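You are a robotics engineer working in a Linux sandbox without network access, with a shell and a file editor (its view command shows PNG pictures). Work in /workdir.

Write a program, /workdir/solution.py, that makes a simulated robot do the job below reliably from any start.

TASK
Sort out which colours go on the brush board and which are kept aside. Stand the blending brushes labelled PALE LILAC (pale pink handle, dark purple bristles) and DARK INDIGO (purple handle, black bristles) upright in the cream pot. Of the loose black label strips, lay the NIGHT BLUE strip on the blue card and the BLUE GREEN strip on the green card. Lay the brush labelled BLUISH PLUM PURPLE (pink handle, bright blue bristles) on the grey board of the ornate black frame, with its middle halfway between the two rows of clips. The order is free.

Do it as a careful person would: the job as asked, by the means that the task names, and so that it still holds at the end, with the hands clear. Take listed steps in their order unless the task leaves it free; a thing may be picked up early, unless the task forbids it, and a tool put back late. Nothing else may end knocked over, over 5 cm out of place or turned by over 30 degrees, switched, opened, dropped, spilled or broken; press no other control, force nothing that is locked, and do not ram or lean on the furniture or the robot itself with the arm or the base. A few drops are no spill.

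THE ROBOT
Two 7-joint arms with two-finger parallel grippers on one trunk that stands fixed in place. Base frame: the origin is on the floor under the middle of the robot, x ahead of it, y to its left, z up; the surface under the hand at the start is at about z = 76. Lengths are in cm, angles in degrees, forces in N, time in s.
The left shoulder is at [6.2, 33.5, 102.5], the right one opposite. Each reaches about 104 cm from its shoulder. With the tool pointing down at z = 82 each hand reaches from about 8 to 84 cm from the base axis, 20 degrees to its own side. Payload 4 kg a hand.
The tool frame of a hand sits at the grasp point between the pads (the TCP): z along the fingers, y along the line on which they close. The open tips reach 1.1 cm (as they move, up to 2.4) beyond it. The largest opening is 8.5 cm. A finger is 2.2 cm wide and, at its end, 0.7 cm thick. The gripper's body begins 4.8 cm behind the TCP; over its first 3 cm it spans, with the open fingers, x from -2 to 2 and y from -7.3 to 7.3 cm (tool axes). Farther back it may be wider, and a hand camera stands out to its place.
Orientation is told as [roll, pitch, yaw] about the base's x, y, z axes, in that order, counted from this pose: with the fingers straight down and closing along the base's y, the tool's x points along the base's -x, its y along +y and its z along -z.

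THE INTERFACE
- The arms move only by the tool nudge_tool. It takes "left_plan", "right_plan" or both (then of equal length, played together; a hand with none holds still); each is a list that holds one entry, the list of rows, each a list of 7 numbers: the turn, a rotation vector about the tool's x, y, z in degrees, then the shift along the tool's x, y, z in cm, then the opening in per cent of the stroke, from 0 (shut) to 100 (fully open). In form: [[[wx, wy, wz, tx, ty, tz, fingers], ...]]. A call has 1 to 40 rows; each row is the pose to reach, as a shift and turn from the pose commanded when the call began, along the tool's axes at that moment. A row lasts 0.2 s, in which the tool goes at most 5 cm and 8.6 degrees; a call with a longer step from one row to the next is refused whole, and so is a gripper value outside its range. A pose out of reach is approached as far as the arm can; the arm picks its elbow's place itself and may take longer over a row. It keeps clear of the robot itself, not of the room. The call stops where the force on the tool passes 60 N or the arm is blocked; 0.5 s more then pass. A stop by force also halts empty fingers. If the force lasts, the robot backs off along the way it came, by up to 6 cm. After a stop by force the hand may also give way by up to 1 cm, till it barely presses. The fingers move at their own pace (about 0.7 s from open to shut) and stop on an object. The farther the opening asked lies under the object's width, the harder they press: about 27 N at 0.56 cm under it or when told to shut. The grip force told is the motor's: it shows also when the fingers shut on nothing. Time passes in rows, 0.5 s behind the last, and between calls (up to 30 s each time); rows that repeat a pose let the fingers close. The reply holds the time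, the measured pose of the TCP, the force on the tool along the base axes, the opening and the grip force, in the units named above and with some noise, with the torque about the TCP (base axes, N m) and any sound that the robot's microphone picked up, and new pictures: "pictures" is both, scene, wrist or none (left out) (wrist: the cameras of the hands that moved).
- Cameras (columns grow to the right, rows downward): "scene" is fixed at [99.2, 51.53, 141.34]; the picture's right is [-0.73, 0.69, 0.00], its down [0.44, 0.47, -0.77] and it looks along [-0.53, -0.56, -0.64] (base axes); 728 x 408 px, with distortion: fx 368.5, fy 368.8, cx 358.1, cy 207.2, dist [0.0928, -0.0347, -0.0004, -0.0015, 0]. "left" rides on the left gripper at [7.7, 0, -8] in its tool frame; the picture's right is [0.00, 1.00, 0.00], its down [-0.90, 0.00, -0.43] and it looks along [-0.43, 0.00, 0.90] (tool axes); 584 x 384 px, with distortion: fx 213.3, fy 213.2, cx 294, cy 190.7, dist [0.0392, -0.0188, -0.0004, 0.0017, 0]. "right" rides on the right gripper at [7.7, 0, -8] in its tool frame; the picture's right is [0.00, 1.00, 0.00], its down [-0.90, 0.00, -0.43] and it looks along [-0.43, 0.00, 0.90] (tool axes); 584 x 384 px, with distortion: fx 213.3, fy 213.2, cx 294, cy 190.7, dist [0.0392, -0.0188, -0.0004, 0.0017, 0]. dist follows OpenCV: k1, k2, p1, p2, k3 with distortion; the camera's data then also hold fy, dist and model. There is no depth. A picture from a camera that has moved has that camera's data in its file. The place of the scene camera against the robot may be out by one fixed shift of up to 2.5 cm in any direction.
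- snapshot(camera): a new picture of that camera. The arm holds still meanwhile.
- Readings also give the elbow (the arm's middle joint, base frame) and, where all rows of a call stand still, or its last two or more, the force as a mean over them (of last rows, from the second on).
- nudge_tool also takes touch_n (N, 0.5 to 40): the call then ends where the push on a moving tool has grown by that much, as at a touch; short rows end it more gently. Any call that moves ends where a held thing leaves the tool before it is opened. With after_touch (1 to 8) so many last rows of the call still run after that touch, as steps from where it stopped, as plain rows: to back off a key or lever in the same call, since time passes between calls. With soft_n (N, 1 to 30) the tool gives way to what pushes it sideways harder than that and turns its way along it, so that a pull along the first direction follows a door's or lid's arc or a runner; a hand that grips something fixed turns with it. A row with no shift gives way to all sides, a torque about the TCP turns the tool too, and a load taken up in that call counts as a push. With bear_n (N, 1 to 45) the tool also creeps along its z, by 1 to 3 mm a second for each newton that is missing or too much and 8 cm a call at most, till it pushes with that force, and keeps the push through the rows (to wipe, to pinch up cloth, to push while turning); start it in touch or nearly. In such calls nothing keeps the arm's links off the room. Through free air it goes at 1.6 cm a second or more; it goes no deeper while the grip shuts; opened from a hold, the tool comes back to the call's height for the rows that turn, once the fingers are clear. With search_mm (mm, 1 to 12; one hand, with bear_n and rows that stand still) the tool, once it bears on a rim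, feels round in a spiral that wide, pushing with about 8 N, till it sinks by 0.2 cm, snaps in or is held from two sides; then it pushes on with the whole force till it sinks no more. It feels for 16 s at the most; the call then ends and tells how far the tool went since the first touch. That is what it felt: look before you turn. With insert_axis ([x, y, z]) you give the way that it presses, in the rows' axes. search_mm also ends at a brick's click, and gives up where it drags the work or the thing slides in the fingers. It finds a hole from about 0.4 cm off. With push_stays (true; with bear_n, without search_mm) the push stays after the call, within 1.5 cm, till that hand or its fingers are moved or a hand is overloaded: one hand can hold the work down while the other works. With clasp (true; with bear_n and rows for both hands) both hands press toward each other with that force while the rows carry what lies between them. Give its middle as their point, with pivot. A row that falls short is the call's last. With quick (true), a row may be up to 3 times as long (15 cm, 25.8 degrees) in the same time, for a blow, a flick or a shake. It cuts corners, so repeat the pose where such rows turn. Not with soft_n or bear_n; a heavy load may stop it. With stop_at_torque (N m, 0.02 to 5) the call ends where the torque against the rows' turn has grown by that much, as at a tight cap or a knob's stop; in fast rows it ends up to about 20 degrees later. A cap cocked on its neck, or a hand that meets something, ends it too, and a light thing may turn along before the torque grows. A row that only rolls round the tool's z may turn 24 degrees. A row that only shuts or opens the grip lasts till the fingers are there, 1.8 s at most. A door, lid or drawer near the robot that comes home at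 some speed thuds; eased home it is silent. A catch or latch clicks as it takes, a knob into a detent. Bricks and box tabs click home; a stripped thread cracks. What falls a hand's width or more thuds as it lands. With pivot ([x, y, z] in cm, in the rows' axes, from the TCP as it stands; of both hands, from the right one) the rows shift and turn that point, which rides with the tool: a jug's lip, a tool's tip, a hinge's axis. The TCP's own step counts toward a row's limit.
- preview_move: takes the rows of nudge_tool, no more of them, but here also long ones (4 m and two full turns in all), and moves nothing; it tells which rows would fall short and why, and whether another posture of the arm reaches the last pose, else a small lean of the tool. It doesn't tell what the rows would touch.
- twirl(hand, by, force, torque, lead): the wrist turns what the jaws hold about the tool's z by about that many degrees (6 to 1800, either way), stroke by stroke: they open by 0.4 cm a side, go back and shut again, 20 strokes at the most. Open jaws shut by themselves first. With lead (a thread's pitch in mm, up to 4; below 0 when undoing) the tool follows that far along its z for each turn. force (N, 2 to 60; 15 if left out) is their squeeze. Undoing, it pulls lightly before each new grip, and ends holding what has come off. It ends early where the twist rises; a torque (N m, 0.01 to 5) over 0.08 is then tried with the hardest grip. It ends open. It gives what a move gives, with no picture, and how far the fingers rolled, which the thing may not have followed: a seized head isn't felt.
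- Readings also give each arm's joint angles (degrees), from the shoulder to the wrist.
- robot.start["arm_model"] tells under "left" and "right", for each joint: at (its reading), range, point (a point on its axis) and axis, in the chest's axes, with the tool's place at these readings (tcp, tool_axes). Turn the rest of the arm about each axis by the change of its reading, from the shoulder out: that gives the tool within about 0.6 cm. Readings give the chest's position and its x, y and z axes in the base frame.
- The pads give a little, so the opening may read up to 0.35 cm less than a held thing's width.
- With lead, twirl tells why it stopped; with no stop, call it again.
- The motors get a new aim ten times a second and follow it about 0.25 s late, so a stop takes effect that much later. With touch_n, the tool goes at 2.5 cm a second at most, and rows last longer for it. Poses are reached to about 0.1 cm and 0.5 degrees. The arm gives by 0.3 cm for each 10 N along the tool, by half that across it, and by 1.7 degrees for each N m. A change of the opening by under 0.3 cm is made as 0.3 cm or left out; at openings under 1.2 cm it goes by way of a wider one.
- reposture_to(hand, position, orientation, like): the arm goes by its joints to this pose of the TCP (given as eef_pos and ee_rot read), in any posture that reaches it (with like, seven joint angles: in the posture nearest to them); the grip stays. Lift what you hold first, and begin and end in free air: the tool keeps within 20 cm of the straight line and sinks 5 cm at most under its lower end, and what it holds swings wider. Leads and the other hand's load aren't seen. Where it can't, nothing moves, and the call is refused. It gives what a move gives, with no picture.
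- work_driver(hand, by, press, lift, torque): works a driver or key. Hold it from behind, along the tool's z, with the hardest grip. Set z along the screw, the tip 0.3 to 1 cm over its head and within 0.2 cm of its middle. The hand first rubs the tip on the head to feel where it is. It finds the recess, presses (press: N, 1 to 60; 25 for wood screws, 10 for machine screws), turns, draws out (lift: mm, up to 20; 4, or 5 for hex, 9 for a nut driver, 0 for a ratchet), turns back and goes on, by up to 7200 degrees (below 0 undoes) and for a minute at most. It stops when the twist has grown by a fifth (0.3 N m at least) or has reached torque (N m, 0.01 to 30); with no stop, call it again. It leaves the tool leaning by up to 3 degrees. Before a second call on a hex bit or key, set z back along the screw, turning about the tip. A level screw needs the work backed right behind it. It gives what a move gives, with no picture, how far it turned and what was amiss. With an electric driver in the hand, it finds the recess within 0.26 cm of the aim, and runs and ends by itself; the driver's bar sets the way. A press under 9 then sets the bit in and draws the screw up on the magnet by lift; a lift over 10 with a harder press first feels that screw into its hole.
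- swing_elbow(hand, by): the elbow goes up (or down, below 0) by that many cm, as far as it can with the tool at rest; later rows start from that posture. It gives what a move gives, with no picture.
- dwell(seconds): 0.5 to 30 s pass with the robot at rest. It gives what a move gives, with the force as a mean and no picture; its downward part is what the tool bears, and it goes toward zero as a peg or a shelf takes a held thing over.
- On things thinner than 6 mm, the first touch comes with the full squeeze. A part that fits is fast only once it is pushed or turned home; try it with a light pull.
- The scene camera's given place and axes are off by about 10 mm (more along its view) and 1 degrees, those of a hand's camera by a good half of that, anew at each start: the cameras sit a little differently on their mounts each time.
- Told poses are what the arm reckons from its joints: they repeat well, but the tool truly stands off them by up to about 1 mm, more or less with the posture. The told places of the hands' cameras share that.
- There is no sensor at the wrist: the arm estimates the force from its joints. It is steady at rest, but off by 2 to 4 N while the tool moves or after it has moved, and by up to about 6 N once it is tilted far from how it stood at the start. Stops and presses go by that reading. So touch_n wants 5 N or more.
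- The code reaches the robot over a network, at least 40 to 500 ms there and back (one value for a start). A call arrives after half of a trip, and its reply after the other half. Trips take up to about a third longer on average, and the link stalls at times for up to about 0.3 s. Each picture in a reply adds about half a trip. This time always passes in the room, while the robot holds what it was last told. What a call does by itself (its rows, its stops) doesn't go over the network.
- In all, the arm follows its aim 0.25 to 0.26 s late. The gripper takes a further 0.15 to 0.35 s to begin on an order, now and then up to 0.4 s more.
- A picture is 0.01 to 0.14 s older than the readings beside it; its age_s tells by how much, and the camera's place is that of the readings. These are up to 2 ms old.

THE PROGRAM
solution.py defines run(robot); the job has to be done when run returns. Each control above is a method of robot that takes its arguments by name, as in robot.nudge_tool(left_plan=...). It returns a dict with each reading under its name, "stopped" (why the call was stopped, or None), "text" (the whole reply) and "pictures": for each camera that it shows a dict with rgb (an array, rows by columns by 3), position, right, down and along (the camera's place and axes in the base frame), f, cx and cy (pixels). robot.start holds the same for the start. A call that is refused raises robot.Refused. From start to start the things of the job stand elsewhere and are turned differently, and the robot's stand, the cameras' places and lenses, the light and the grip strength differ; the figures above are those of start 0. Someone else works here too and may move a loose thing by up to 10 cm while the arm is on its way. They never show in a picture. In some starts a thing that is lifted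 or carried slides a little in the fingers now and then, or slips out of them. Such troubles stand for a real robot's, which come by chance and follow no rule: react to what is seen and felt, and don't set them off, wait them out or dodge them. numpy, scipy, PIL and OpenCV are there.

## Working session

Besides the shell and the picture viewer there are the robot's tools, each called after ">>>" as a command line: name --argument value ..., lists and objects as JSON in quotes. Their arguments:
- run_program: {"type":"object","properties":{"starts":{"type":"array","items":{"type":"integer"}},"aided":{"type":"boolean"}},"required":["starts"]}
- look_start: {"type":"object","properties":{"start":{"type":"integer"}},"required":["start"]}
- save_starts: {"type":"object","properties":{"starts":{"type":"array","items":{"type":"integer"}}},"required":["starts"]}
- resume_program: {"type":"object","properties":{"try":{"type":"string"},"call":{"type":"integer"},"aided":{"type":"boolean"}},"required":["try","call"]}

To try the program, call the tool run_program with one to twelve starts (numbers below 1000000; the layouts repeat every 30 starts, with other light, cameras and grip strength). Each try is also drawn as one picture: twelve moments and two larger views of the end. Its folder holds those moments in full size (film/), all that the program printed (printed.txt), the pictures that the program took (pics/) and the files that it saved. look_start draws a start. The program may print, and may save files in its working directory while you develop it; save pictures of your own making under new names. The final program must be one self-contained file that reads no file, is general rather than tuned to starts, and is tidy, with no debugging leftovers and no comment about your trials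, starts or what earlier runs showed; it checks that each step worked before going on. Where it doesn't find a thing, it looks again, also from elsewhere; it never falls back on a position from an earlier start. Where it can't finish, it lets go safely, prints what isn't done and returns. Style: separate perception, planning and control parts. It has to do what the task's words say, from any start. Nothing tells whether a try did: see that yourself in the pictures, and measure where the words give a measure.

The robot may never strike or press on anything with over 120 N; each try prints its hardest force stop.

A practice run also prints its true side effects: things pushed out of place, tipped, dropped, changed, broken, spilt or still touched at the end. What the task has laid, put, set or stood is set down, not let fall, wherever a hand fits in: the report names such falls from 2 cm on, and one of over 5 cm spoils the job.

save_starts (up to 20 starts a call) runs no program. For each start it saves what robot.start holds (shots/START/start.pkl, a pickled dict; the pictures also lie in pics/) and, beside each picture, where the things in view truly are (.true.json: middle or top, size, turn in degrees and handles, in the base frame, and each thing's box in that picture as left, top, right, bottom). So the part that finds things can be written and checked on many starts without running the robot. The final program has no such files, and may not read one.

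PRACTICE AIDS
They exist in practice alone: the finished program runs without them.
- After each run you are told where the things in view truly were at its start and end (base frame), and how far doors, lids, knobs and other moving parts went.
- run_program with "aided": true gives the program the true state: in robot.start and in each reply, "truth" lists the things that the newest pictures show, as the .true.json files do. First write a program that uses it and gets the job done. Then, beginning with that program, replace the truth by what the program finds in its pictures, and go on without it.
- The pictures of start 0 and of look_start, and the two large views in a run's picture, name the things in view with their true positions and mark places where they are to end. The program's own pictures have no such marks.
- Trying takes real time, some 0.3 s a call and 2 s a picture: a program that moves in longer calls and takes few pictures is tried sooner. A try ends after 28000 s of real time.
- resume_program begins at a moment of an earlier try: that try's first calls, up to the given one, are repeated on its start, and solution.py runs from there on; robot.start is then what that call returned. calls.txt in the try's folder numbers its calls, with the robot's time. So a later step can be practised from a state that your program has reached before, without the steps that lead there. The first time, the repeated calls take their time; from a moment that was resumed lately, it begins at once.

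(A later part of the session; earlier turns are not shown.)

```bash
cd /workdir; cat src/e_scene.py src/g_kin.py
```

```text
# ======================================================================
# Perception: what is known of the scene
# ======================================================================

READING_DISTANCE = 11.5
LEGIBLE_DEPTH = 14.5
FAIR_READING = 0.54
CLEAR_CONTRAST = 0.19


@dataclass(frozen=True)
class Brush:
    name: str
    handle: Colour
    bristles: Colour
    look_distance = 21.0

    def find(self, view, scene):
        brush = self._find_at(view, scene, TABLE_Z)
        if brush and BOARD in scene.things and scene.things[BOARD].depth_of(brush.middle) > 0.0:
            return self._find_at(view, scene, BOARD_Z)
        return brush

    def _find_at(self, view, scene, floor):
        """By its colours; one that has fallen on its bristles, as the handle that is no other brush's."""
        brush = find_brush(view, floor, self.handle, self.bristles)
        if brush or self not in scene.handled:
            return brush
        return best_of(brush for brush in find_handles(view, floor)
                       if brush.score > 0.5 and has_handle(view, brush, self.handle) and not scene.is_other(brush, self))

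    def is_there(self, view, scene):
        return brush_is_there(view, scene.things[self], self.bristles)


@dataclass(frozen=True)
class Strip:
    name: str
    look_distance = 15.0

    def find(self, view, scene):
        """Only where it is known to lie: anywhere else it has to be read first."""
        known = scene.things.get(self)
        return known and best_of(strip for strip in find_strips(view)
                                 if coincide(strip, known, 1.4) and abs(strip.size[0] - known.size[0]) < 0.5)

    def is_there(self, view, scene):
        strip = self.find(view, scene)
        return bool(strip) and coincide(strip, scene.things[self], 0.7)


@dataclass(frozen=True)
class Card:
    name: str
    colour: Colour
    look_distance = 28.0

    def find(self, view, scene):
        return find_card(view, self.colour)

    def is_there(self, view, scene):
        return card_is_there(view, scene.things[self], self.colour)


@dataclass(frozen=True)
class Landmark:
    name: str
    finder: Callable
    look_distance: float

    def find(self, view, scene):
        return self.finder(view)


POT = Landmark("cream pot", find_pot, 20.0)
BOARD = Landmark("grey board", find_board, 36.0)


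class Scene:
    """The latest sighting of each item, the other brushes and strips, and where the table is bare."""

    STEP = 0.25

    def __init__(self):
        self.things = {}
        self.standing = {}
        self.handled = set()
        self.bystanders = []
        self.unread = []
        self.readings = []
        self.cells = plane_points(WORK_AREA, TABLE_Z, self.STEP)
        self.bare = np.zeros(self.cells.shape[:2], bool)

    def note(self, item, thing):
        if item is POT and POT in self.things:
            shift = thing.middle - self.things[POT].middle
            self.standing = {brush: pose.shifted(shift) for brush, pose in self.standing.items()}
        self.things[item] = thing
        self.bystanders = [other for other in self.bystanders if not is_same(thing, other)]

    def note_lifted(self, item):
        self.bare |= self.things[item].depth_of(self.cells) > 0.0

    def note_moved(self, item, pose):
        thing = self.things[item]
        self.things[item] = replace(thing, middle=at_height(pose.p, thing.middle[2]), direction=bearing(pose.R[:, 0]))

    def note_view(self, view):
        """Keep track of what the hands must stay clear of."""
        if view.camera.p[2] > RIM_Z + 10.0 and (pot := find_pot(view)):
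            if POT not in self.things or ground_distance(pot.middle, self.things[POT].middle) > 1.0:
                self.note(POT, pot)
        top, rays = TopView(view, TABLE_Z, self.STEP, WORK_AREA), unit(view.camera.p - self.cells)
        shown = top.seen & (rays[..., 2] > 0.62)
        for height in np.linspace(0.0, RIM_Z - TABLE_Z, 4) if POT in self.things else ():
            passing = self.cells + rays * height / rays[..., 2:] - self.things[POT].middle
            shown &= np.linalg.norm(passing[..., :2], axis=-1) > POT_RADIUS + 0.8
        self.bare[shown] = TABLE_WHITE.covers(cv2.blur(top.rgb, (3, 3)))[shown]

    def note_survey(self, items, views):
        """Keep, for each item, what the nearest of the views that show it says."""
        for view in views:
            self.note_view(view)
            self.note_bystanders(view, find_handles(view, TABLE_Z) + find_strips(view))
        for item in items:
            sightings = [(np.linalg.norm(view.camera.p - thing.middle), thing)
                         for view in views if (thing := item.find(view, self))]
            if sightings:
                self.note(item, min(sightings, key=lambda sighting: sighting[0])[1])

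    def note_bystanders(self, view, things):
        new = [thing for thing in distinct(things, 0.0)
               if unit(view.camera.p - thing.middle)[2] > 0.7 and not self.is_other(thing, None)]
        self.bystanders += new
        self.unread += filter(is_strip, new)

    def note_readings(self, view, items):
        self.note_bystanders(view, find_strips(view))
        legible = [strip for strip in find_strips(view) if view.camera.to_local(strip.middle)[2] < LEGIBLE_DEPTH
                   and unit(view.camera.p - strip.middle)[2] > 0.76]
        self.readings += [(strip, {item: reads_as(view, strip, item.name) for item in items}) for strip in legible
                          if not any(is_same(strip, named) for named in self.things.values())]

    def name_strips(self):
        """Give each missing item the strip that reads best as it, over all close views of that strip."""
        ranked = []
        for strip, matches in self.readings:
            same = [other_matches for other, other_matches in self.readings if is_same(strip, other)]
            ranked += [((matches[item] + np.mean([each[item] for each in same])) / 2, item, strip) for item in matches]
        for match, item, strip in sorted(ranked, key=lambda entry: -entry[0]):
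            if match > FAIR_READING and item not in self.things and strip in dict(self.readings):
                self.note(item, strip)
                self.readings = [reading for reading in self.readings if not is_same(strip, reading[0])]

    def is_other(self, thing, item):
        """Whether the thing lies just where something other than the item is known to lie."""
        known = self.bystanders + [other for key, other in self.things.items() if key != item]
        return any(is_same(thing, other) for other in known)


# ======================================================================
# Planning
# ======================================================================


@dataclass
class Posture:
    joints: np.ndarray
    ease: float


class ArmModel:
    """Closed-form postures of a shoulder-elbow-wrist arm, with the elbow up."""

    SWIVELS = np.radians(np.arange(-30.0, 66.0, 5.0))
    STRETCH_RESERVE = 0.5
    TRUNK_CLEARANCE = 16.0
    ARM_CLEARANCE = 24.0

    def __init__(self, start, side):
        model = start["arm_model"][side]
        points = np.array(list(model["point"]) + [model["tcp"]], float)
        axes, tool = unit(model["axis"]), np.array(model["tool_axes"], float).T
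        for j, reading in enumerate(model["at"]):
            undo = turn(axes[j], -reading)
            points[j + 1:] = (points[j + 1:] - points[j]) @ undo.T + points[j]
            axes[j + 1:] = axes[j + 1:] @ undo.T
            tool = undo @ tool
        self.shoulder = at_height(points[0], points[1, 2]) + start["chest position"]
        self.upper, self.fore, self.hand = np.diff(points[[1, 3, 5, 7], 2])
        self.signs = np.sign(axes[:, 1] + axes[:, 2])
        self.tool_at_zero = tool
        self.limits = np.array(model["range"], float)
        self.limits[5, 0] = 5.0  # a straight wrist may flip over
        self.outward = np.sign(self.shoulder[1])
        self.barred = []

    def poses_at(self, joints):
        angles, frames, points = np.radians(joints * self.signs), Rotation.identity(len(joints)), self.shoulder
        for k, length in enumerate((self.upper, self.fore, self.hand)):
            frames = frames * Rotation.from_euler("ZY", angles[:, 2 * k:2 * k + 2])
            points = points + frames.apply(length * UP)
        frames = frames * Rotation.from_euler("Z", angles[:, 6:])
        return list(map(Pose, points, frames.as_matrix() @ self.tool_at_zero))

    def posture(self, pose):
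        """The posture farthest from the joints' ends, or None if out of reach."""
        span = pose.p - self.hand * pose.R[:, 2] - self.shoulder
        length = np.linalg.norm(span)
        if not self.upper - self.fore < length < self.upper + self.fore - self.STRETCH_RESERVE:
            return None
        wrist, other_shoulder = self.shoulder + span, self.shoulder * [1, -1, 1]
        if np.hypot(*wrist[:2]) < self.TRUNK_CLEARANCE or ground_distance(wrist, other_shoulder) < self.ARM_CLEARANCE:
            return None
        if any(np.all(np.less(pose.gap_to(barred), (2.0, 10.0))) for barred in self.barred):
            return None
        along = span / length
        above = unit(UP - along * along[2])
        aside = self.outward * np.cross(above, along)
        foot = (self.upper ** 2 + length ** 2 - self.fore ** 2) / (2 * length)
        ring = np.outer(np.cos(self.SWIVELS), above) + np.outer(np.sin(self.SWIVELS), aside)
        elbows = foot * along + np.sqrt(self.upper ** 2 - foot ** 2) * ring
        frames, joints = Rotation.identity(len(elbows)), []
        for link in (unit(elbows), unit(span - elbows), pose.R[:, 2].copy()):
            v = frames.apply(link, inverse=True)
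            pair = np.c_[np.arctan2(v[:, 1], v[:, 0]), np.arccos(np.clip(v[:, 2], -1, 1))]
            frames = frames * Rotation.from_euler("ZY", pair)
            joints.append(pair)
        v = frames.apply(pose.R @ self.tool_at_zero[0], inverse=True)
        joints = np.degrees(np.c_[np.hstack(joints), np.arctan2(v[:, 1], v[:, 0])]) * self.signs
        room = np.minimum(joints - self.limits[:, 0], self.limits[:, 1] - joints).min(axis=1)
        ease = np.minimum(room, min(25.0, 8.0 + 3.0 * (self.upper + self.fore - length)))
        ease -= 0.15 * np.abs(np.degrees(self.SWIVELS) - 15.0)
        ease[(room < 3.0) | (elbows[:, 2] < 0.0)] = -np.inf
        best = np.argmax(ease)
        return Posture(joints[best], ease[best]) if np.isfinite(ease[best]) else None

    def ease(self, *poses):
        """The least ease of these poses; minus infinity if one is out of reach."""
        least = np.inf
        for pose in poses:
            posture = self.posture(pose)
            if posture is None:
                return -np.inf
            least = min(least, posture.ease)
        return least

    def lifted(self, pose, by):
        """The pose raised straight up, or swung up where the arm can't do that."""
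        return pose.raised(by) if self.posture(pose.raised(by)) else self.swung_up(pose, by)

    def swung_up(self, pose, by):
        """The pose turned about the shoulder till it is so much higher."""
        arm = pose.p - self.shoulder
        before, after = np.degrees(np.arcsin(np.clip((arm[2] + np.array([0.0, by])) / np.linalg.norm(arm), -1, 1)))
        swing = turn(unit(np.cross(arm, UP)), after - before)
        return Pose(self.shoulder + swing @ arm, swing @ pose.R)
```

```bash
cd /workdir; cat src/h_plan.py
```

```text
# ---------------------------------------------------------------- shapes and obstacles

LOW_THING_Z = TABLE_Z + 3.3
UNKNOWN_THING_Z = TABLE_Z + 6.5
FRAME_WIDTH = 11.0
CLEARANCE = 1.2
POT_BERTH = 11.0


def hand_points(opening):
    """Points all over the gripper, its camera and the wrist, in the tool frame."""
    points = []
    for back in np.r_[0.0:7.0:1.0, 7.0:30.0:2.5]:
        depth = np.interp(back, [0, 3.5, 4.5, 9, 12], [1.1, 1.1, 2.0, 2.0, 4.5])
        width = min(opening / 2 + np.interp(back, [0, 2, 4.5, 7, 10], [0.7, 1.0, 1.6, 3.5, 6.0]), 7.3)
        points.append([depth, width / 3, 1.0] * grid(1, 3, 1.0, tip_reach(opening) - back))
    points += [CAMERA_ON_TOOL + [2.5, 1.5, 1.0] * grid(1, 3, 1.0, z) for z in (-3.5, 1.2)]
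    return np.reshape(points, (-1, 3))


def brush_points():
    """Points all over a brush, in its own frame."""
    handle = [(x, side * np.interp(x, *HANDLE_OUTLINE), z)
              for x in np.linspace(FOOT[0], 3.5, 12) for side in (-1, 1) for z in (0.1, 0.9)]
    head = [(HEAD[0] + 1.85 * x, 1.3 * y, z)
            for x, y, _ in map(heading, range(0, 360, 45)) for z in (0.1, 1.1, 2.1)]
    return np.array(handle + head)


def strip_points(strip):
    """Points on a strip that arches between the fingertips, in its own frame."""
    along = np.linspace(-1.0, 1.0, 7)
    return np.array([(u * strip.size[0] / 2, y, 1.5 * (1 - u * u)) for u in along for y in (-0.8, 0.8)])


class Obstacles:
    """How high things may stand on the table, as far as the scene tells, but for the item in hand."""

    def __init__(self, scene, in_hand=None):
        self.cells, self.step = scene.cells, scene.STEP
        known = [(item, thing) for item, thing in scene.things.items() if item not in (in_hand, *scene.standing)]
        known.sort(key=lambda entry: not isinstance(entry[0], Card))
        known += [(None, thing) for thing in scene.bystanders]
        depths = [thing.depth_of(self.cells) for _, thing in known]
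        deepest = np.max([np.full(scene.bare.shape, -np.inf), *depths], axis=0)
        taken = ~scene.bare
        if in_hand in scene.things:
            taken &= scene.things[in_hand].depth_of(self.cells) < -1.0
        # Pale parts of a strange thing look like table, so its other parts are joined up.
        taken |= cv2.morphologyEx(np.uint8(taken & (deepest < -1.2)), cv2.MORPH_CLOSE, disc(2.0 / self.step)) > 0
        bulky = cv2.morphologyEx(np.uint8(taken), cv2.MORPH_OPEN, disc(1.7 / self.step))
        tops = np.where(bulky, UNKNOWN_THING_Z, TABLE_Z)
        for (item, thing), depth in zip(known, depths):
            if isinstance(item, Card):
                tops[depth > -0.8] = TABLE_Z
            elif item is BOARD:
                tops[(depth > -FRAME_WIDTH) & (tops > TABLE_Z) | (depth > 0.0)] = LOW_THING_Z
            elif thing.size == BRUSH_SIZE:
                tops[depth > -1.2] = LOW_THING_Z
        self.tops = ndimage.maximum_filter(tops, int(2.0 / self.step), mode="constant", cval=UNKNOWN_THING_Z)
        self.tops_nearby = ndimage.maximum_filter(self.tops, int(4.0 / self.step))
        patches, _ = ndimage.label(ndimage.distance_transform_edt(~taken & (deepest < 0.0)) * self.step > 1.0)
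        table = patches == 1 + np.argmax(np.bincount(patches.ravel(), minlength=2)[1:])
        self.room = ndimage.distance_transform_edt(np.pad(table, 1))[1:-1, 1:-1] * self.step
        self.pot = scene.things.get(POT)
        self.standing = np.reshape([pose.to_base(brush_points()) for pose in scene.standing.values()], (-1, 3))

    def _under(self, values, points):
        cells = (np.asarray(points)[:, 1::-1] - self.cells[0, 0, 1::-1]) / self.step
        return ndimage.map_coordinates(values, cells.T, order=0, mode="nearest")

    def _from_pot_axis(self, points):
        return np.linalg.norm(points[:, :2] - self.pot.middle[:2], axis=1)

    def room_round(self, points):
        """How far the table is bare round all of these points."""
        return self._under(self.room, points).min()

    def lift_for(self, points, pot_margin):
        """How far the points have to rise to be in free air, passing the pot and its brushes by this margin."""
        floor = np.maximum(self._under(self.tops_nearby, points) + CLEARANCE, LOW_THING_Z)
        if self.pot:
            top, radius = (RIM_Z + 6.0, POT_RADIUS + 2.5) if len(self.standing) else (RIM_Z, POT_RADIUS)
            floor[self._from_pot_axis(points) < radius + pot_margin] = top + 2 * CLEARANCE
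        return max(np.max(floor - points[:, 2]), 0.0)

    def are_above_things(self, points):
        return bool(np.all(points[:, 2] > self._under(self.tops, points)))

    def gap_to_pot(self, points):
        if not self.pot:
            return np.inf
        return np.maximum(self._from_pot_axis(points) - POT_RADIUS, points[:, 2] - RIM_Z).min()

    def gap_to_standing(self, points):
        """How near the points pass the brushes in the pot when they come down from above."""
        gaps = points[:, None] - self.standing
        gaps[..., 2] = np.maximum(gaps[..., 2], 0.0)
        return np.linalg.norm(gaps, axis=2).min(initial=np.inf)


# ---------------------------------------------------------------- routes and looks

def plan_route(model, start, goal, body, obstacles):
    """Poses from start to goal, as the joints would go, lifted over what is in the way."""
    postures = [model.posture(pose) for pose in (start, goal)]
    if not all(postures):
        return None
    shift, angle = start.gap_to(goal)
    if shift < 12.0 and angle < 30.0 and abs(postures[0].joints[6] - postures[1].joints[6]) < 90.0:
        poses = [start.towards(goal, share) for share in np.linspace(0.0, 1.0, 2 + int(shift / 3.0))]
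    else:
        fine = model.poses_at(np.linspace(postures[0].joints, postures[1].joints, 150))
        effort = np.cumsum([0.0] + [np.max(np.divide(a.gap_to(b), (3.0, 6.5))) for a, b in zip(fine, fine[1:])])
        marks = np.searchsorted(effort, np.linspace(0.0, effort[-1], 2 + int(effort[-1]))[1:-1])
        poses = [start, *(fine[mark] for mark in marks), goal]
        if start.R[:, 2] @ goal.R[:, 2] > 0.9:
            steady = map(Pose.pointed, poses, np.linspace(start.R[:, 2], goal.R[:, 2], len(poses)))
            poses = [better if model.posture(better) else pose for pose, better in zip(poses, steady)]
    heights = np.linspace(start.p[2], goal.p[2], len(poses))
    poses = [model.lifted(pose, z - pose.p[2]) for pose, z in zip(poses, heights)]
    lifts = np.array([obstacles.lift_for(pose.to_base(body), min(shift + 1.0, POT_BERTH)) for pose in poses])
    floors = ndimage.maximum_filter1d(np.where(lifts > 0.0, heights + lifts, 0.0), 5, mode="nearest")
    floors = np.minimum(np.maximum.accumulate(floors), np.maximum.accumulate(floors[::-1])[::-1])
    route = [model.lifted(pose, max(floor - pose.p[2], 0.0)) for pose, floor in zip(poses, floors)]
    return route[int(floors[0] <= start.p[2]):] + [goal]


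def plan_look(model, joints, outline, distance, body, obstacles, tried, lowest_angle):
    """A pose from which the camera sees the outline, as near and as squarely as can be, away from those tried.

    Angles in the picture count from the fingers' direction towards the fingertips.
    """
    for reach in distance * np.array([1.0, 1.15, 1.35, 1.6, 2.0]):
        options = []
        for facing, pitch, aim in itertools.product(range(0, 360, 20), range(-20, 50, 10), (-5, 4, 13)):
            spot = CAMERA_ON_TOOL + reach * turn([0, 1, 0], -aim)[:, 2]
            pose = pose_with(spot, outline.mean(axis=0), tool_axes(facing, pitch))
            rays = pose.to_local(outline) - CAMERA_ON_TOOL
            angles = np.degrees(np.arctan2(-rays[:, 0], rays[:, 2]))
            if angles.min() < -13.0 or angles.max() > lowest_angle or obstacles.lift_for(pose.to_base(body), 3.5) > 0:
                continue
            if posture := model.posture(pose):
                way = np.abs(posture.joints - joints).max()
                repeats = sum(np.linalg.norm(pose.to_base(CAMERA_ON_TOOL) - camera) < 0.25 * reach for camera in tried)
                options.append((min(posture.ease, 15.0) - 0.8 * abs(pitch - aim) - 0.08 * way - 25.0 * repeats, pose))
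        if options:
            return max(options, key=lambda option: option[0])[1]
    return None


def survey_poses(model):
    """Views over an arm's half of the table, turned against each other so that they calibrate its camera."""
    side = model.outward
    views = [((40, 22), 42, 195, 18), ((56, 12), 30, -90, 5), ((62, 18), 36, 0, 22), ((54, 12), 30, 70, 20)]
    return [pose_with(CAMERA_ON_TOOL, (x, side * y, TABLE_Z + height), tool_axes(side * facing, pitch))
            for (x, y), height, facing, pitch in views]


def search_spots(near):
    """Spots all over the table, the nearest first."""
    spots = [np.array([x, y, TABLE_Z]) for x in (32.0, 54.0, 76.0) for y in (-39.0, -13.0, 13.0, 39.0)]
    return sorted(spots, key=lambda spot: ground_distance(spot, near))


# ---------------------------------------------------------------- grips and places

GOOD_MERIT = 20.0
HOVER = 5.0
CARRY = 4.0
POT_ENTRY = RIM_Z - POT_FLOOR_Z + 2.5
POT_RETREAT = 5.0
STRIP_SQUEEZE = 0.4
STANDING_TILT = 55.0
STANDING_LEAN = 4.5
HOLDS = [  # place along the brush, its width there, and the opening that clears it
    (NECK[0], 0.75, 1.8), (-3.5, 1.5, 3.0), (HEAD[0], 2.4, 3.8), (-0.5, 1.0, 2.6)]


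@dataclass(eq=False)
class Grip:
    """A way to hold a thing."""

    tool: Pose  # in the thing's frame
    points: np.ndarray  # of the thing, in the tool's frame
    width: float  # of the thing between the pads
    opening: float  # with which the fingers come and go
    needs_room: bool = False  # whether the fingers too, not only the gripper's body, must be well clear of all else
    cost: float = 0.0
    turn_cost: float = 0.0  # for each degree that the thing is turned in this grip

    def hand(self):
        return hand_points(self.opening)

    def bulk(self):
        return self.hand if self.needs_room else self.hand[self.hand[:, 2] < tip_reach(self.opening) - 6.9]

    def body(self):
        return np.vstack([self.hand, self.points])

    def swung(self, degrees):
        """The grip after the thing has swung between the pads."""
        swing = Pose(np.zeros(3), turn(PAD_AXIS, degrees))
        return replace(self, tool=self.tool @ swing.inverse(), points=swing.to_base(self.points))


@dataclass(eq=False)
class Place:
    """A pose in which a thing may be put down."""

    pose: Pose
    cost: float = 0.0
    in_pot: bool = False


@dataclass(eq=False)
class Transfer:
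    side: str
    grip: Grip
    place: Place
    merit: float


def tool_on_brush(along, tilt, reverse):
    """Across the brush with the fingertips just off the table, tilted towards the foot.

    The camera is on the side of the head or, in reverse, on that of the foot.
    """
    axes = tool_axes(0.0, -tilt) @ turn(UP, 180.0 * reverse)
    height = 0.1 + FINGER_WIDTH / 2 * abs(np.sin(np.radians(tilt)))
    return pose_with(tip_reach(1.0) * UP, [along, 0.0, height], axes)


def laying_grips(misses):
    """By the neck, where the fingers fit in between brushes that lie side by side; after a miss, by another part."""
    grips, (along, width, opening) = [], HOLDS[misses % len(HOLDS)]
    for tilt, reverse in [*itertools.product((0, -7, 7, -14, 14, -21), (False, True)), (-45, False), (30, True)]:
        tool = tool_on_brush(along - max(0.1 + 0.025 * tilt, 0.0), tilt, reverse)
        grips.append(Grip(tool, tool.to_local(brush_points()), width, opening, cost=0.4 * abs(tilt) + 8.0 * reverse))
    return grips


def standing_grips():
    """By the head and from beyond it, so that the hand stays outside the pot."""
    tool = tool_on_brush(HEAD[0] - 0.8, STANDING_TILT, reverse=True)
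    return [Grip(tool, tool.to_local(brush_points()), 2.5, 4.0, needs_room=True)]


def strip_grips(strip):
    """By its two ends: it arches a little and springs flat again, where a pinch would crease it.

    It should be turned little, or it goes askew between the pads and rolls over.
    """
    width, opening = strip.size[0] - STRIP_SQUEEZE, min(strip.size[0] + 0.9, FULL_OPENING)
    tools = [pose_with(tip_reach(width) * UP, (TABLE_Z - STRIP_Z) * UP, tool_axes(facing)) for facing in (90.0, -90.0)]
    return [Grip(tool, tool.to_local(strip_points(strip)), width, opening, turn_cost=0.2) for tool in tools]


def rolled(pose, degrees):
    """The pose of a lying thing rolled about its length, and lifted by what that lowers its side."""
    return Pose(pose.p + 1.3 * abs(np.sin(np.radians(degrees))) * UP, pose.R @ turn([1, 0, 0], degrees))


def card_places(card):
    """Near the card's middle, rolled a little where the reach wants it."""
    return [Place(rolled(card.adjusted(along, 0.0, degrees).pose.at_height(STRIP_Z), roll),
                  4.0 * abs(along) + 4.0 * abs(np.sin(np.radians(degrees))) + 1.5 * abs(roll))
            for roll in (0, -9, 9) for along in (0.0, -2.0, 2.0) for degrees in range(0, 360, 30)]


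def lane_places(lane):
    """Along the rows of clips, rolled a little where the reach wants it."""
    return [Place(rolled(lane.adjusted(degrees=degrees).pose, roll), 0.8 * abs(roll))
            for degrees in (0, 180) for roll in range(-24, 25, 4)]


def pot_places(pot):
    """All but upright, with the bristles outward: their weight keeps the neck against the rim."""
    return [Place(standing_pose(pot, towards, STANDING_LEAN), in_pot=True) for towards in range(0, 360, 10)]


def approach_to(place, grip):
    """The tool's pose above a place; over the pot, with the brush's foot well inside the rim."""
    tool = place.pose @ grip.tool
    if place.in_pot:
        return tool.raised(POT_ENTRY).shifted(-1.8 * heading(bearing(place.pose.R[:, 2])))
    return tool.raised(CARRY)


def resting_places(thing, bound_for, obstacles):
    """Places where the thing could lie on bare table, the least out of its way first."""
    places = []
    for middle in obstacles.cells[::16, ::16][obstacles.room[::16, ::16] > 2.5]:
        way = ground_distance(middle, thing.middle) + 0.5 * ground_distance(middle, bound_for)
        for degrees in range(-150, 181, 30):
            pose = Pose(at_height(middle, STRIP_Z if is_strip(thing) else TABLE_Z),
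                        turn(UP, thing.direction + degrees))
            room = obstacles.room_round(pose.to_base(grid(thing.size[0] / 2, 0.0, 1.5)[0]))
            if room > 2.5:
                places.append(Place(pose, 0.25 * way + 0.01 * abs(degrees) - min(room, 5.0)))
    return sorted(places, key=lambda place: place.cost)


@functools.lru_cache(maxsize=4096)
def rate_place(model, grip, place, obstacles):
    """How well the arm gets a thing to this place, or from it; minus infinity if it can't."""
    tool = place.pose @ grip.tool
    if place.in_pot:
        poses = tool, approach_to(place, grip), tool.raised(POT_ENTRY + 6.0), tool.backed(POT_RETREAT)
        gap = obstacles.gap_to_standing(tool.to_base(grip.body))
    elif obstacles.are_above_things(tool.to_base(grip.bulk)):
        poses, hand = (tool.raised(-1.0), tool.raised(HOVER)), tool.to_base(grip.hand)
        gap = obstacles.gap_to_pot(hand)
        gap = min(gap, obstacles.gap_to_standing(hand)) if gap < 9.0 else gap
    else:
        return -np.inf
    return min(model.ease(*poses), 20.0) + 8.0 * min(gap - 2.0, 0.0) - place.cost if gap > 0.4 else -np.inf


def plan_place(model, start, grip, places, obstacles):
    """The best of the places for a thing that is gripped at `start`, with its merit."""
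    best, origin = (-np.inf, None), model.posture(start)
    for place in places:
        merit, tool = rate_place(model, grip, place, obstacles), place.pose @ grip.tool
        if merit > best[0] and origin and (posture := model.posture(tool)):
            ways = np.abs(posture.joints - origin.joints)
            merit -= 0.04 * ways.max() + grip.turn_cost * max(start.gap_to(tool)[1], ways[6] - 40.0)
        if merit > best[0]:
            best = merit, place
    return best


def plan_transfer(models, lying, grips, places, obstacles):
    """The best arm, grip and place for moving a thing from the pose `lying`, or None."""
    transfers = []
    for (side, model), grip in itertools.product(models.items(), grips):
        picking = rate_place(model, grip, Place(lying), obstacles)
        if np.isfinite(picking):
            placing, place = plan_place(model, lying @ grip.tool, grip, places, obstacles)
            if place:
                transfers.append(Transfer(side, grip, place, picking + placing - grip.cost))
    return max(transfers, key=lambda transfer: transfer.merit, default=None)


def plan_staging(models, thing, first_grips, grips, places, obstacles):
    """A place on bare table to which the thing can be moved, and from which it can go on to one of the places."""
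    options = []
    for stage in resting_places(thing, places[0].pose.p, obstacles):
        if onward := plan_transfer(models, stage.pose, grips, places, obstacles):
            if there := plan_transfer(models, thing.pose, first_grips, [stage], obstacles):
                options.append((there.merit + 1.5 * onward.merit + 3.0 * (there.side == onward.side), stage))
        if len(options) >= 40:
            break
    return max(options, key=lambda option: option[0])[1] if options else None
```

```bash
cd /workdir; cat src/m_control.py
```

```text
# ======================================================================
# Control
# ======================================================================

TRAVEL_Z = 99.0
TOUCH_N = 5.5
BUMP_N = 11.0


class Trouble(Exception):
    """A step did not go as planned."""


class OutOfReach(Trouble):
    """The arm does not get to a pose after all; its model leaves that pose out from now on."""


class Hand:
    """One arm with its gripper and camera. `aim` is the pose last commanded."""

    ROW_TURN = 8.0
    CALL_TURN = 160.0

    def __init__(self, robot, readings, side):
        self.robot, self.readings, self.side = robot, readings, side
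        self.model = ArmModel(robot.start, side)
        self.mount = Pose(np.zeros(3), np.eye(3))
        self.aim, self.opening = self.pose, min(self.width, FULL_OPENING)
        self.load = self.gripped_at = None
        self.rest = Pose(np.array([30.0, 66.0 * self.model.outward, 108.0]),
                         tool_axes(-60.0 * self.model.outward))

    @property
    def pose(self):
        rotation = Rotation.from_euler("xyz", self.readings[self.side + "_ee_rot"], degrees=True)
        return Pose(np.array(self.readings[self.side + "_eef_pos"], float), rotation.as_matrix() @ TOOL_DOWN)

    @property
    def width(self):
        return float(self.readings[self.side + "_gripper_width"])

    @property
    def joints(self):
        return np.array(self.readings[self.side + "_joint angles"], float)

    @property
    def body(self):
        return self.load.body if self.load else np.vstack([hand_points(FULL_OPENING), hand_points(self.opening)])

    def look(self):
        picture = self.robot.snapshot(camera=self.side)["pictures"][self.side]
        return View(picture, self.pose, self.width, self.mount, self.load and self.load.points)

    def _nudge(self, poses, **options):
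        try:
            reply = self.robot.nudge_tool(**self._plan(poses), **options)
        except self.robot.Refused as refusal:
            raise Trouble(f"the {self.side} arm refused a move: {refusal}") from refusal
        self.readings.update(reply)
        return reply

    def _plan(self, poses):
        """Rows for these poses; turns run on past half a turn rather than jump back."""
        stroke = float(np.clip(100.0 * self.opening / FULL_OPENING, 0.0, 100.0))
        rows, turned = [], np.zeros(3)
        for pose in poses:
            shortest = self.aim.turn_to(pose)
            turned = shortest - 360.0 * unit(shortest) if np.linalg.norm(shortest - turned) > 180.0 else shortest
            rows.append([*turned.tolist(), *self.aim.to_local(pose.p).tolist(), stroke])
        return {self.side + "_plan": [rows]}

    def preview(self, *waypoints):
        rows = [waypoints[k] for k in np.unique(np.linspace(0, len(waypoints) - 1, 40).round().astype(int))]
        try:
            return self.robot.preview_move(**self._plan(rows))["text"]
        except self.robot.Refused:
            return "would fall short"

    def can_follow(self, *waypoints):
        return "fall short" not in self.preview(*waypoints)

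    def _follow(self, waypoints, pace, settle, **options):
        """Go through the waypoints at `pace` cm a row; returns why it stopped, or None."""
        rows = []
        for first, last in zip([self.aim, *waypoints], waypoints):
            shift, angle = first.gap_to(last)
            count = int(np.ceil(max(shift / pace, angle / self.ROW_TURN, 1.0)))
            rows += [first.towards(last, k / count) for k in range(1, count + 1)]
        rows += rows[-1:] * settle
        while rows:
            batch = list(itertools.takewhile(lambda row: self.aim.gap_to(row)[1] < self.CALL_TURN, rows[:40]))
            rows = rows[len(batch):]
            reply = self._nudge(batch, **options)
            if reply["stopped"]:
                self.aim = self.pose
                return reply["stopped"]
            if "out of reach" in reply["text"]:
                self.aim = self.pose
                raise Trouble(f"the {self.side} arm fell short")
            self.aim = batch[-1]
        return None

    def move(self, *waypoints, pace=3.5, settle=0):
        stopped = self._follow(waypoints, pace, settle)
        if stopped:
            raise Trouble(stopped)

    def move_exactly(self, *waypoints, pace=3.5):
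        """Move through free air, and make up for what the readings say is still missing."""
        for _ in range(3):
            self.move(*waypoints, pace=pace, settle=1)
            shift, angle = self.pose.gap_to(self.aim)
            if np.linalg.norm(self.readings[self.side + "_wrist_force"]) > BUMP_N:
                self.move(self.model.lifted(self.pose, HOVER), pace=1.0)
                raise Trouble(f"the {self.side} hand has met something")
            if shift < 0.12 and angle < 0.7:
                return
            waypoints, pace, self.aim = waypoints[-1:], 1.0, self.pose
        if shift > 0.4:
            raise Trouble(f"the {self.side} hand does not get to its place")

    def feel(self, goal, pace=0.15, force=TOUCH_N):
        """Creep towards the goal till the tool touches something; tells whether it did."""
        stopped = self._follow([goal], pace, 0, touch_n=force)
        if stopped and "as was asked" not in stopped:
            raise Trouble(stopped)
        return bool(stopped)

    def set_opening(self, opening, rise=0.0):
        rows = 3 + int(abs(opening - self.width) / 2.5)
        self.opening = opening
        self.move(self.aim.raised(rise), settle=rows)

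    def reposture(self, pose):
        """Go to the pose by the joints; tells whether the arm found a way."""
        posture = self.model.posture(pose)
        if posture is None:
            return False
        with warnings.catch_warnings():
            warnings.simplefilter("ignore")
            angles = Rotation.from_matrix(pose.R @ TOOL_DOWN).as_euler("xyz", degrees=True)
        try:
            reply = self.robot.reposture_to(hand=self.side, position=pose.p.tolist(),
                                            orientation=angles.tolist(), like=posture.joints.tolist())
        except self.robot.Refused:
            return False
        self.readings.update(reply)
        self.aim = self.pose if reply["stopped"] else pose
        if reply["stopped"]:
            raise Trouble(reply["stopped"])
        return True

    def travel(self, goal, obstacles, then=()):
        """Go to the goal through free air, in a posture from which the poses `then` can follow."""
        route = plan_route(self.model, self.aim, goal, self.body, obstacles)
        verdict = self.preview(*route, *then) if route and self.joints[5] > 0.0 else "would fall short"
        if "fall short" in verdict and "no clear posture" not in verdict:
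            self.rise_to(TRAVEL_Z)
            if self.reposture(self.model.lifted(goal, max(TRAVEL_Z - goal.to_base(self.body)[:, 2].min(), 0.0))):
                route, verdict = [goal], self.preview(goal, *then)
        if "fall short" in verdict:
            self.model.barred.append(goal)
            raise OutOfReach(f"the {self.side} arm does not reach a pose")
        self.move_exactly(*route, pace=3.5 if self.load else 4.8)

    def rise_to(self, z):
        """Bring the lowest part of the hand, or of its load, up to z at least."""
        missing = z - self.aim.to_base(self.body)[:, 2].min()
        if missing > 0.0:
            straight = self.aim.raised(missing)
            self.move(straight if self.can_follow(straight) else self.model.swung_up(self.aim, missing))

    def park(self, obstacles):
        if self.aim.gap_to(self.rest)[0] > 1.0:
            self.model.barred = [pose for pose in self.model.barred if pose is not self.rest]
            self.travel(self.rest, obstacles)

    def pause(self):
        self.readings.update(self.robot.dwell(seconds=1.0))

    def is_gripping(self):
        return self.width > 0.25 and self.readings[self.side + "_finger_force"] > 5.0

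    def is_caught(self):
        """Whether what the fingers hold resists a slight lift."""
        self.move(self.aim.raised(0.5), pace=0.5, settle=1)
        return self.readings[self.side + "_wrist_force"][2] < -BUMP_N

    def close_on_brush(self, tool):
        self.move_exactly(tool.raised(2.8))
        if self.feel(tool, pace=0.4):
            self.move(self.aim.raised(0.1))
        self.set_opening(0.0)

    def close_on_strip(self, tool, width):
        """Draw the fingertips over the table, against the strip's two ends."""
        touching = tool.at_height(TABLE_Z + tip_reach(self.width))
        self.move_exactly(touching.raised(2.5))
        if not self.feel(touching.raised(0.5), pace=0.5):
            self.feel(touching.raised(-0.5), pace=0.1)
        self.set_opening(width, rise=tip_reach(width + STRIP_SQUEEZE) - tip_reach(self.width) - 0.13)
        if self.width > width + 0.12:
            self.set_opening(width - 0.31, rise=0.1)

    def lay_brush(self, tool):
        if not self.feel(tool.raised(0.6), pace=0.5):
            self.feel(tool.raised(-0.6))
        self.set_opening(self.width + 1.5, rise=0.05)
        self.load = None
        self.move(self.aim.raised(HOVER), pace=1.0)

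    def lay_strip(self, tool):
        self.move_exactly(tool.raised(1.5))
        self.feel(tool.raised(0.2), pace=0.3)
        self.set_opening(FULL_OPENING)
        self.load = None
        self.move(self.aim.raised(HOVER), pace=1.5)

    def lower_into_pot(self, tool):
        """Lower the brush, bring it to the rim and set it down; tells whether it got to the floor."""
        if not self.feel(self.aim.at_height(tool.p[2] + 0.8), pace=0.5):
            self.move_exactly(tool.raised(0.8), pace=0.4)
            self.feel(tool.raised(-0.8), pace=0.1)
        return self.aim.p[2] < tool.p[2] + 2.5

    def leave_standing(self):
        """Ease the grip before opening: a sudden release may kick the brush's foot away."""
        self.move(self.aim.raised(0.08))
        self.set_opening(self.width + 0.12)
        self.set_opening(self.load.opening)
        self.load = None
        self.move(self.aim.backed(POT_RETREAT), pace=0.8)

    def let_go_below(self):
        """Lower the load on to whatever is under it and let it go there."""
        self.feel(self.aim.raised(TABLE_Z - self.aim.to_base(self.body)[:, 2].min()), pace=0.5)
        self.set_opening(min(self.width + 1.5, FULL_OPENING))
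        self.load = None
        self.rise_to(TRAVEL_Z)
```

```bash
cd /workdir; cat src/p_job.py; cat dev/slip.py dev/logwrap.py
```

```text
# ======================================================================
# The job
# ======================================================================

STEPS = {
    Brush("BLUISH PLUM PURPLE", PINK, BRIGHT_BLUE): BOARD,
    Strip("NIGHT BLUE"): Card("blue card", CARD_BLUE),
    Strip("BLUE GREEN"): Card("green card", CARD_GREEN),
    Brush("DARK INDIGO", PURPLE, BLACK): POT,
    Brush("PALE LILAC", PINK, DARK_PURPLE): POT,
}
ROUNDS = 3
ATTEMPTS = 6
TRIES = 4
SEARCHES = 2
SEARCH_DISTANCE = 34.0


class Job:
    def __init__(self, robot):
        readings = dict(robot.start)
        self.hands = {side: Hand(robot, readings, side) for side in ("right", "left")}
        self.models = {side: hand.model for side, hand in self.hands.items()}
        self.hand = self.hands["right"]
        self.scene = Scene()
        self.done = set()
        self.fruitless = []  # camera places from which a thing was looked for in vain
        self.vain_searches = collections.Counter()
        self.missed_grips = collections.Counter()

    @property
    def obstacles(self):
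        return Obstacles(self.scene)

    def use(self, side):
        """One hand works at a time; the other waits aside."""
        for hand in self.hands.values():
            if hand.side != side:
                hand.park(self.obstacles)
        self.hand = self.hands[side]

    def use_near(self, point):
        if not self.hand.load:
            self.use(min(self.models, key=lambda side: ground_distance(self.models[side].shoulder, point)
                         - 18.0 * (side == self.hand.side)))

    # ------------------------------------------------------------ looking

    def survey(self):
        """Look over the table with each hand, and calibrate its camera from those views."""
        views = []
        for side, hand in self.hands.items():
            self.use(side)
            own = [hand.look()]
            for pose in survey_poses(hand.model):
                with contextlib.suppress(Trouble):
                    hand.travel(pose, self.obstacles)
                    own.append(hand.look())
            hand.mount = fit_mount(own)
            for view in own:
                view.camera = view.told @ hand.mount
            views += own
        self.scene.note_survey({*STEPS, *STEPS.values()}, views)

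    def look_at(self, outline, distance):
        hand, obstacles = self.hand, self.obstacles
        lowest_angle = 20.0 if hand.is_gripping() else 31.0
        for _ in range(TRIES):
            pose = plan_look(hand.model, hand.joints, outline, distance, hand.body, obstacles,
                             self.fruitless, lowest_angle)
            if pose is None:
                break
            with contextlib.suppress(OutOfReach):
                hand.travel(pose, obstacles)
                if not hand.load and hand.opening < FULL_OPENING:
                    hand.set_opening(FULL_OPENING)
                view = hand.look()
                self.scene.note_view(view)
                return view
        raise Trouble(f"the {hand.side} camera does not get over a place")

    def sight(self, item):
        """Look at the item from right above, wherever it is by now; returns that view."""
        misses = 0
        for _ in range(2 * TRIES):
            if item not in self.scene.things or misses == 2:
                self.search(item)
                misses = 0
            expected = self.scene.things[item]
            view = self.look_at(expected.corners(0.5), item.look_distance)
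            if thing := item.find(view, self.scene):
                self.scene.note(item, thing)
                if ground_distance(thing.middle, expected.middle) < 2.5:
                    self.fruitless.clear()
                    return view
            else:
                self.fruitless.append(view.camera.p)
                misses += 1
        raise Trouble(f"no clear view of {item.name}")

    def wide_views(self, spots):
        for spot in spots:
            with contextlib.suppress(Trouble):
                self.use_near(spot)
                view = self.look_at(spot + grid(8.0, 8.0, 8.0).reshape(-1, 3), SEARCH_DISTANCE)
                self.fruitless.append(view.camera.p)
                yield view

    def search(self, item):
        """Look round where the item was last seen, then all over the table."""
        last = self.scene.things.get(item)
        spots = [last.middle, *search_spots(last.middle)] if last else search_spots(self.hand.aim.p)
        if self.vain_searches[item] < SEARCHES:
            if isinstance(item, Strip):
                self.scene.things.pop(item, None)
                if self.read_strips(item) or self.search_strips(item, spots[:1]) or self.search_strips(item, spots[1:]):
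                    return
            elif thing := next(filter(None, (item.find(view, self.scene) for view in self.wide_views(spots))), None):
                self.scene.note(item, thing)
                return
        self.vain_searches[item] += 1
        raise Trouble(f"{item.name} is nowhere to be seen")

    def search_strips(self, wanted, spots):
        """Read the strips that turn up at these spots, then all again from other angles, till the wanted one is known."""
        for view in self.wide_views(spots):
            self.scene.note_bystanders(view, find_strips(view))
            if self.read_strips(wanted):
                return True
        self.scene.unread = list(filter(is_strip, self.scene.bystanders))
        return self.read_strips(wanted)

    def read_strips(self, wanted):
        """Read the unread strips from close by, the faint ones last; tells whether the wanted one is known then."""
        scene = self.scene
        for contrast in (CLEAR_CONTRAST, 0.0):
            while strips := [strip for strip in scene.unread if strip.score > contrast]:
                nearest = min(strips, key=lambda strip: ground_distance(strip.middle, self.hand.aim.p))
                scene.unread.remove(nearest)
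                with contextlib.suppress(Trouble):
                    self.read_strip(nearest)
            scene.name_strips()
            if wanted in scene.things:
                self.fruitless.clear()
                return True
        return False

    def read_strip(self, strip):
        """What seems a strip on some bulky thing is only a dark part of that thing."""
        if self.obstacles.are_above_things(strip.corners(0.4) + (LOW_THING_Z - TABLE_Z) * UP):
            self.use_near(strip.middle)
            view = self.look_at(strip.corners(0.4), READING_DISTANCE)
            self.scene.note_readings(view, [item for item in STEPS if isinstance(item, Strip)])
            self.fruitless.append(view.camera.p)

    def sight_goal(self, goal):
        """Find a goal; with the pot, also the brushes that stand in it."""
        scene = self.scene
        if goal in scene.things:
            self.use_near(scene.things[goal].middle)
        view = self.sight(goal)
        if goal is POT and not self.hand.load:
            poses = {brush: find_standing_brush(view, scene.things[POT], brush.handle, brush.bristles)
                     for brush in scene.handled if STEPS[brush] is POT}
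            scene.standing = {brush: pose for brush, pose in poses.items() if pose}
        return view

    def is_in_place(self, item):
        goal, things = STEPS[item], self.scene.things
        if goal is BOARD:
            self.use_near(things[item].middle)
            self.sight(item)
            off_middle = things[BOARD].lane.pose.to_local(things[item].middle)[1]
            return abs(off_middle) < 0.8 and things[BOARD].depth_of(things[item].corners()).min() > 0.0
        view = self.sight_goal(goal)
        if goal is POT:
            return item in self.scene.standing
        if strip := item.find(view, self.scene):
            self.scene.note(item, strip)
        else:
            self.sight(item)
        return things[goal].depth_of(things[item].corners()).min() > 0.2

    def holds(self, item):
        """A strip can't be felt in the grip, so it counts as held till it has been laid down."""
        return bool(self.hand.load) and (isinstance(item, Strip) or self.hand.is_gripping())

    # ------------------------------------------------------------ handling

    def places_for(self, item):
        goal = STEPS[item]
        thing = self.scene.things[goal]
        return pot_places(thing) if goal is POT else lane_places(thing.lane) if goal is BOARD else card_places(thing)

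    def grips_for(self, item, standing=False):
        if isinstance(item, Strip):
            return strip_grips(self.scene.things[item])
        return standing_grips() if standing else laying_grips(self.missed_grips[item])

    def plan(self, item, places, models):
        grips = self.grips_for(item, places[0].in_pot)
        return plan_transfer(models, self.scene.things[item].pose, grips, places, Obstacles(self.scene, item))

    def choose_hand(self, item, places):
        """Keep the working hand unless the other one does better."""
        plan = self.plan(item, places, {self.hand.side: self.hand.model})
        if not plan or plan.merit < GOOD_MERIT:
            plan = self.plan(item, places, self.models)
        if plan:
            self.use(plan.side)

    def reach_for(self, item, places):
        """Bring a hand over the item, ready for a grip that serves one of the places; returns that grip."""
        doubted = None
        for _ in range(TRIES):
            self.choose_hand(item, places)
            self.sight(item)
            hand, thing = self.hand, self.scene.things[item]
            if plan := self.plan(item, places, {hand.side: hand.model}):
                tool = thing.pose @ plan.grip.tool
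                hand.set_opening(plan.grip.opening)
                with contextlib.suppress(OutOfReach):
                    hand.travel(tool.raised(HOVER), self.obstacles, then=[tool])
                    if item.is_there(hand.look(), self.scene) or doubted and coincide(doubted, thing, 0.7):
                        return plan.grip
                    doubted = thing
        raise Trouble(f"no hand gets over {item.name} with a grip that serves")

    def pick_up(self, item, places):
        grip = self.reach_for(item, places)
        hand, tool = self.hand, self.scene.things[item].pose @ grip.tool
        self.scene.handled.add(item)
        if isinstance(item, Brush):
            hand.close_on_brush(tool)
        else:
            hand.close_on_strip(tool, grip.width)
        if abs(hand.width - grip.width) > 0.6 or hand.is_caught():
            self.missed_grips[item] += 1
            hand.set_opening(grip.opening)
            hand.move(tool.raised(HOVER), pace=1.0)
            raise Trouble(f"the fingers did not close on {item.name} as they should")
        hand.load, hand.gripped_at = grip, tool
        hand.move(tool.raised(CARRY), pace=0.8)
        if isinstance(item, Strip) and item.find(hand.look(), self.scene):
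            hand.load = None
        if not self.holds(item):
            raise Trouble(f"{item.name} did not come up with the hand")
        self.missed_grips[item] = 0
        self.scene.note_lifted(item)

    def carry_over(self, item, places):
        """Bring the held item over the best of the places; returns that place."""
        hand, obstacles = self.hand, Obstacles(self.scene, item)
        for _ in range(TRIES):
            _, place = plan_place(hand.model, hand.gripped_at, hand.load, places, obstacles)
            if not place:
                break
            try:
                hand.travel(approach_to(place, hand.load), obstacles, then=[place.pose @ hand.load.tool])
            except OutOfReach:
                places = [other for other in places if other is not place]
                continue
            if not self.holds(item):
                raise Trouble(f"{item.name} slipped out on the way")
            return place
        raise Trouble(f"the {hand.side} arm does not reach a place for {item.name}")

    def lay(self, item, place):
        self.scene.note_moved(item, place.pose)
        tool = place.pose @ self.hand.load.tool
        if isinstance(item, Brush):
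            self.hand.lay_brush(tool)
        else:
            self.hand.lay_strip(tool)

    def lay_on_card(self, strip, card):
        doubted = None
        for _ in range(TRIES):
            place, known = self.carry_over(strip, self.places_for(strip)), self.scene.things[card]
            if card.is_there(self.hand.look(), self.scene) or doubted and coincide(doubted, known, 1.0):
                self.lay(strip, place)
                return
            doubted = known
            self.sight(card)
        raise Trouble(f"the {card.name} does not stay in place")

    def hold_over_pot(self, brush):
        """Bring the brush upright over the pot, however it has swung in the grip; returns its place and a view."""
        hand = self.hand
        for _ in range(TRIES):
            place, view = self.carry_over(brush, self.places_for(brush)), hand.look()
            swing = measure_swing(view, hand.load.tool.inverse())
            if abs(swing) < STANDING_LEAN - 1.0:
                return place, view
            hand.load = hand.load.swung(swing)
        raise Trouble(f"{brush.name} does not keep still in the grip")

    def stand_in_pot(self, brush):
        hand, doubted = self.hand, None
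        for _ in range(TRIES):
            place, view = self.hold_over_pot(brush)
            pot, seen = self.scene.things[POT], find_pot(view) or doubted
            if seen and ground_distance(seen.middle, pot.middle) < 0.8:
                if hand.lower_into_pot(place.pose @ hand.load.tool):
                    self.scene.standing[brush] = place.pose
                    self.scene.note_moved(brush, place.pose)
                    hand.leave_standing()
                    return
                hand.rise_to(RIM_Z + 2.5)
            elif seen and seen is not doubted:
                self.scene.note(POT, seen)
                continue
            doubted = pot
            self.sight(POT)
        raise Trouble(f"{brush.name} does not go down into the pot")

    def bring_nearer(self, item, places):
        """Lay the item on bare table, where it can be taken with the grip that its place needs."""
        stage = plan_staging(self.models, self.scene.things[item], self.grips_for(item),
                             self.grips_for(item, places[0].in_pot), places, Obstacles(self.scene, item))
        if not stage:
            raise Trouble(f"no bare spot from which {item.name} could go on")
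        self.pick_up(item, [stage])
        self.lay(item, self.carry_over(item, [stage]))

    def carry_out(self, item):
        goal = STEPS[item]
        if item not in self.scene.things:
            self.search(item)
        self.sight_goal(goal)
        if item in self.scene.standing:
            return
        if item in self.scene.handled:
            self.use_near(self.scene.things[item].middle)
            self.sight(item)
        if goal is POT and self.missed_grips[item] or not self.plan(item, self.places_for(item), self.models):
            self.bring_nearer(item, self.places_for(item))
        self.pick_up(item, self.places_for(item))
        if goal is POT:
            self.stand_in_pot(item)
        elif goal is BOARD:
            self.lay(item, self.carry_over(item, self.places_for(item)))
        else:
            self.lay_on_card(item, goal)

    def free_hand(self, item):
        """After trouble: lay down what is still held, or note where it was lost."""
        hand = self.hand
        for _ in range(TRIES):
            if not hand.load:
                return
            hand.pause()
            self.scene.note_moved(item, hand.aim @ hand.load.tool.inverse())
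            with contextlib.suppress(Trouble):
                if self.holds(item):
                    places = resting_places(self.scene.things[item], hand.aim.p, Obstacles(self.scene, item))
                    self.lay(item, self.carry_over(item, places[:400]))
                hand.load = None
        if hand.load:
            hand.let_go_below()

    # ------------------------------------------------------------ the whole job

    def attempt(self, item, action):
        """Run the action; after trouble, free the hand and give False."""
        try:
            return action(item)
        except Trouble as trouble:
            print(f"{item.name}: {trouble}")
            with contextlib.suppress(Trouble):
                self.free_hand(item)
            return False

    def place_and_check(self, item):
        self.carry_out(item)
        return self.is_in_place(item)

    def work(self):
        self.survey()
        for _ in range(ROUNDS):
            for item in STEPS:
                if item not in self.done and any(self.attempt(item, self.place_and_check) for _ in range(ATTEMPTS)):
                    self.done.add(item)
            self.done = {item for item in reversed(STEPS)
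                         if item in self.scene.handled and self.attempt(item, self.is_in_place)}
            if len(self.done) == len(STEPS):
                return

    def finish(self):
        for hand in sorted(self.hands.values(), key=lambda hand: hand is not self.hand):
            with contextlib.suppress(Trouble):
                hand.park(self.obstacles)
        for item, goal in STEPS.items():
            print(f"{'done' if item in self.done else 'NOT DONE'}: {item.name} to the {goal.name}")


def run(robot):
    job = Job(robot)
    try:
        job.work()
    except Trouble as trouble:
        print(f"stopped early: {trouble}")
    finally:
        job.finish()


_nudge0 = Hand._nudge
_state = {}
def _nudge(self, poses, **options):
    rng = _state.setdefault('rng', np.random.default_rng(int(abs(self.robot.start['left_eef_pos'][0]) * 1000) + SEED))
    if self.load and not options and len(poses) > 6 and self.aim.gap_to(poses[-1])[0] > 8:
        kind = 'strip' if self.load.width > 4 else 'head' if self.load.needs_room else 'neck'
        if _state.get(kind, 0) < LIMIT[kind] and rng.random() < 0.7:
            _state[kind] = _state.get(kind, 0) + 1
            k = int(rng.integers(2, len(poses)))
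            _nudge0(self, poses[:k]); self.aim = poses[k - 1]
            was = self.opening
            self.opening = min(self.width + 2.2, 8.5); _nudge0(self, [self.aim] * 4)
            self.opening = was; reply = dict(_nudge0(self, [self.aim] * 4))
            print('INJECTED', kind, np.round(self.aim.p), reply['time'])
            reply['stopped'] = 'the held thing left the tool'
            return reply
    return _nudge0(self, poses, **options)
Hand._nudge = _nudge
SEED = 1
LIMIT = {'strip': 1, 'head': 1, 'neck': 2}


import pickle as _pk
class _Log:
    def __init__(s, robot):
        s._r = robot; s.start = robot.start; s.Refused = robot.Refused
        s._f = open('log.pkl', 'wb'); _pk.dump(('start', {}, robot.start), s._f)
    def __getattr__(s, name):
        def call(**kw):
            try: rep = getattr(s._r, name)(**kw)
            except s.Refused as e:
                _pk.dump((name, kw, {'refused': str(e)}), s._f); raise
            _pk.dump((name, kw, rep), s._f); s._f.flush()
            if rep.get('time', 0) > 1500: raise RuntimeError('time cap')
            return rep
        return call
_run = run
def run(robot):
    _run(_Log(robot))
```

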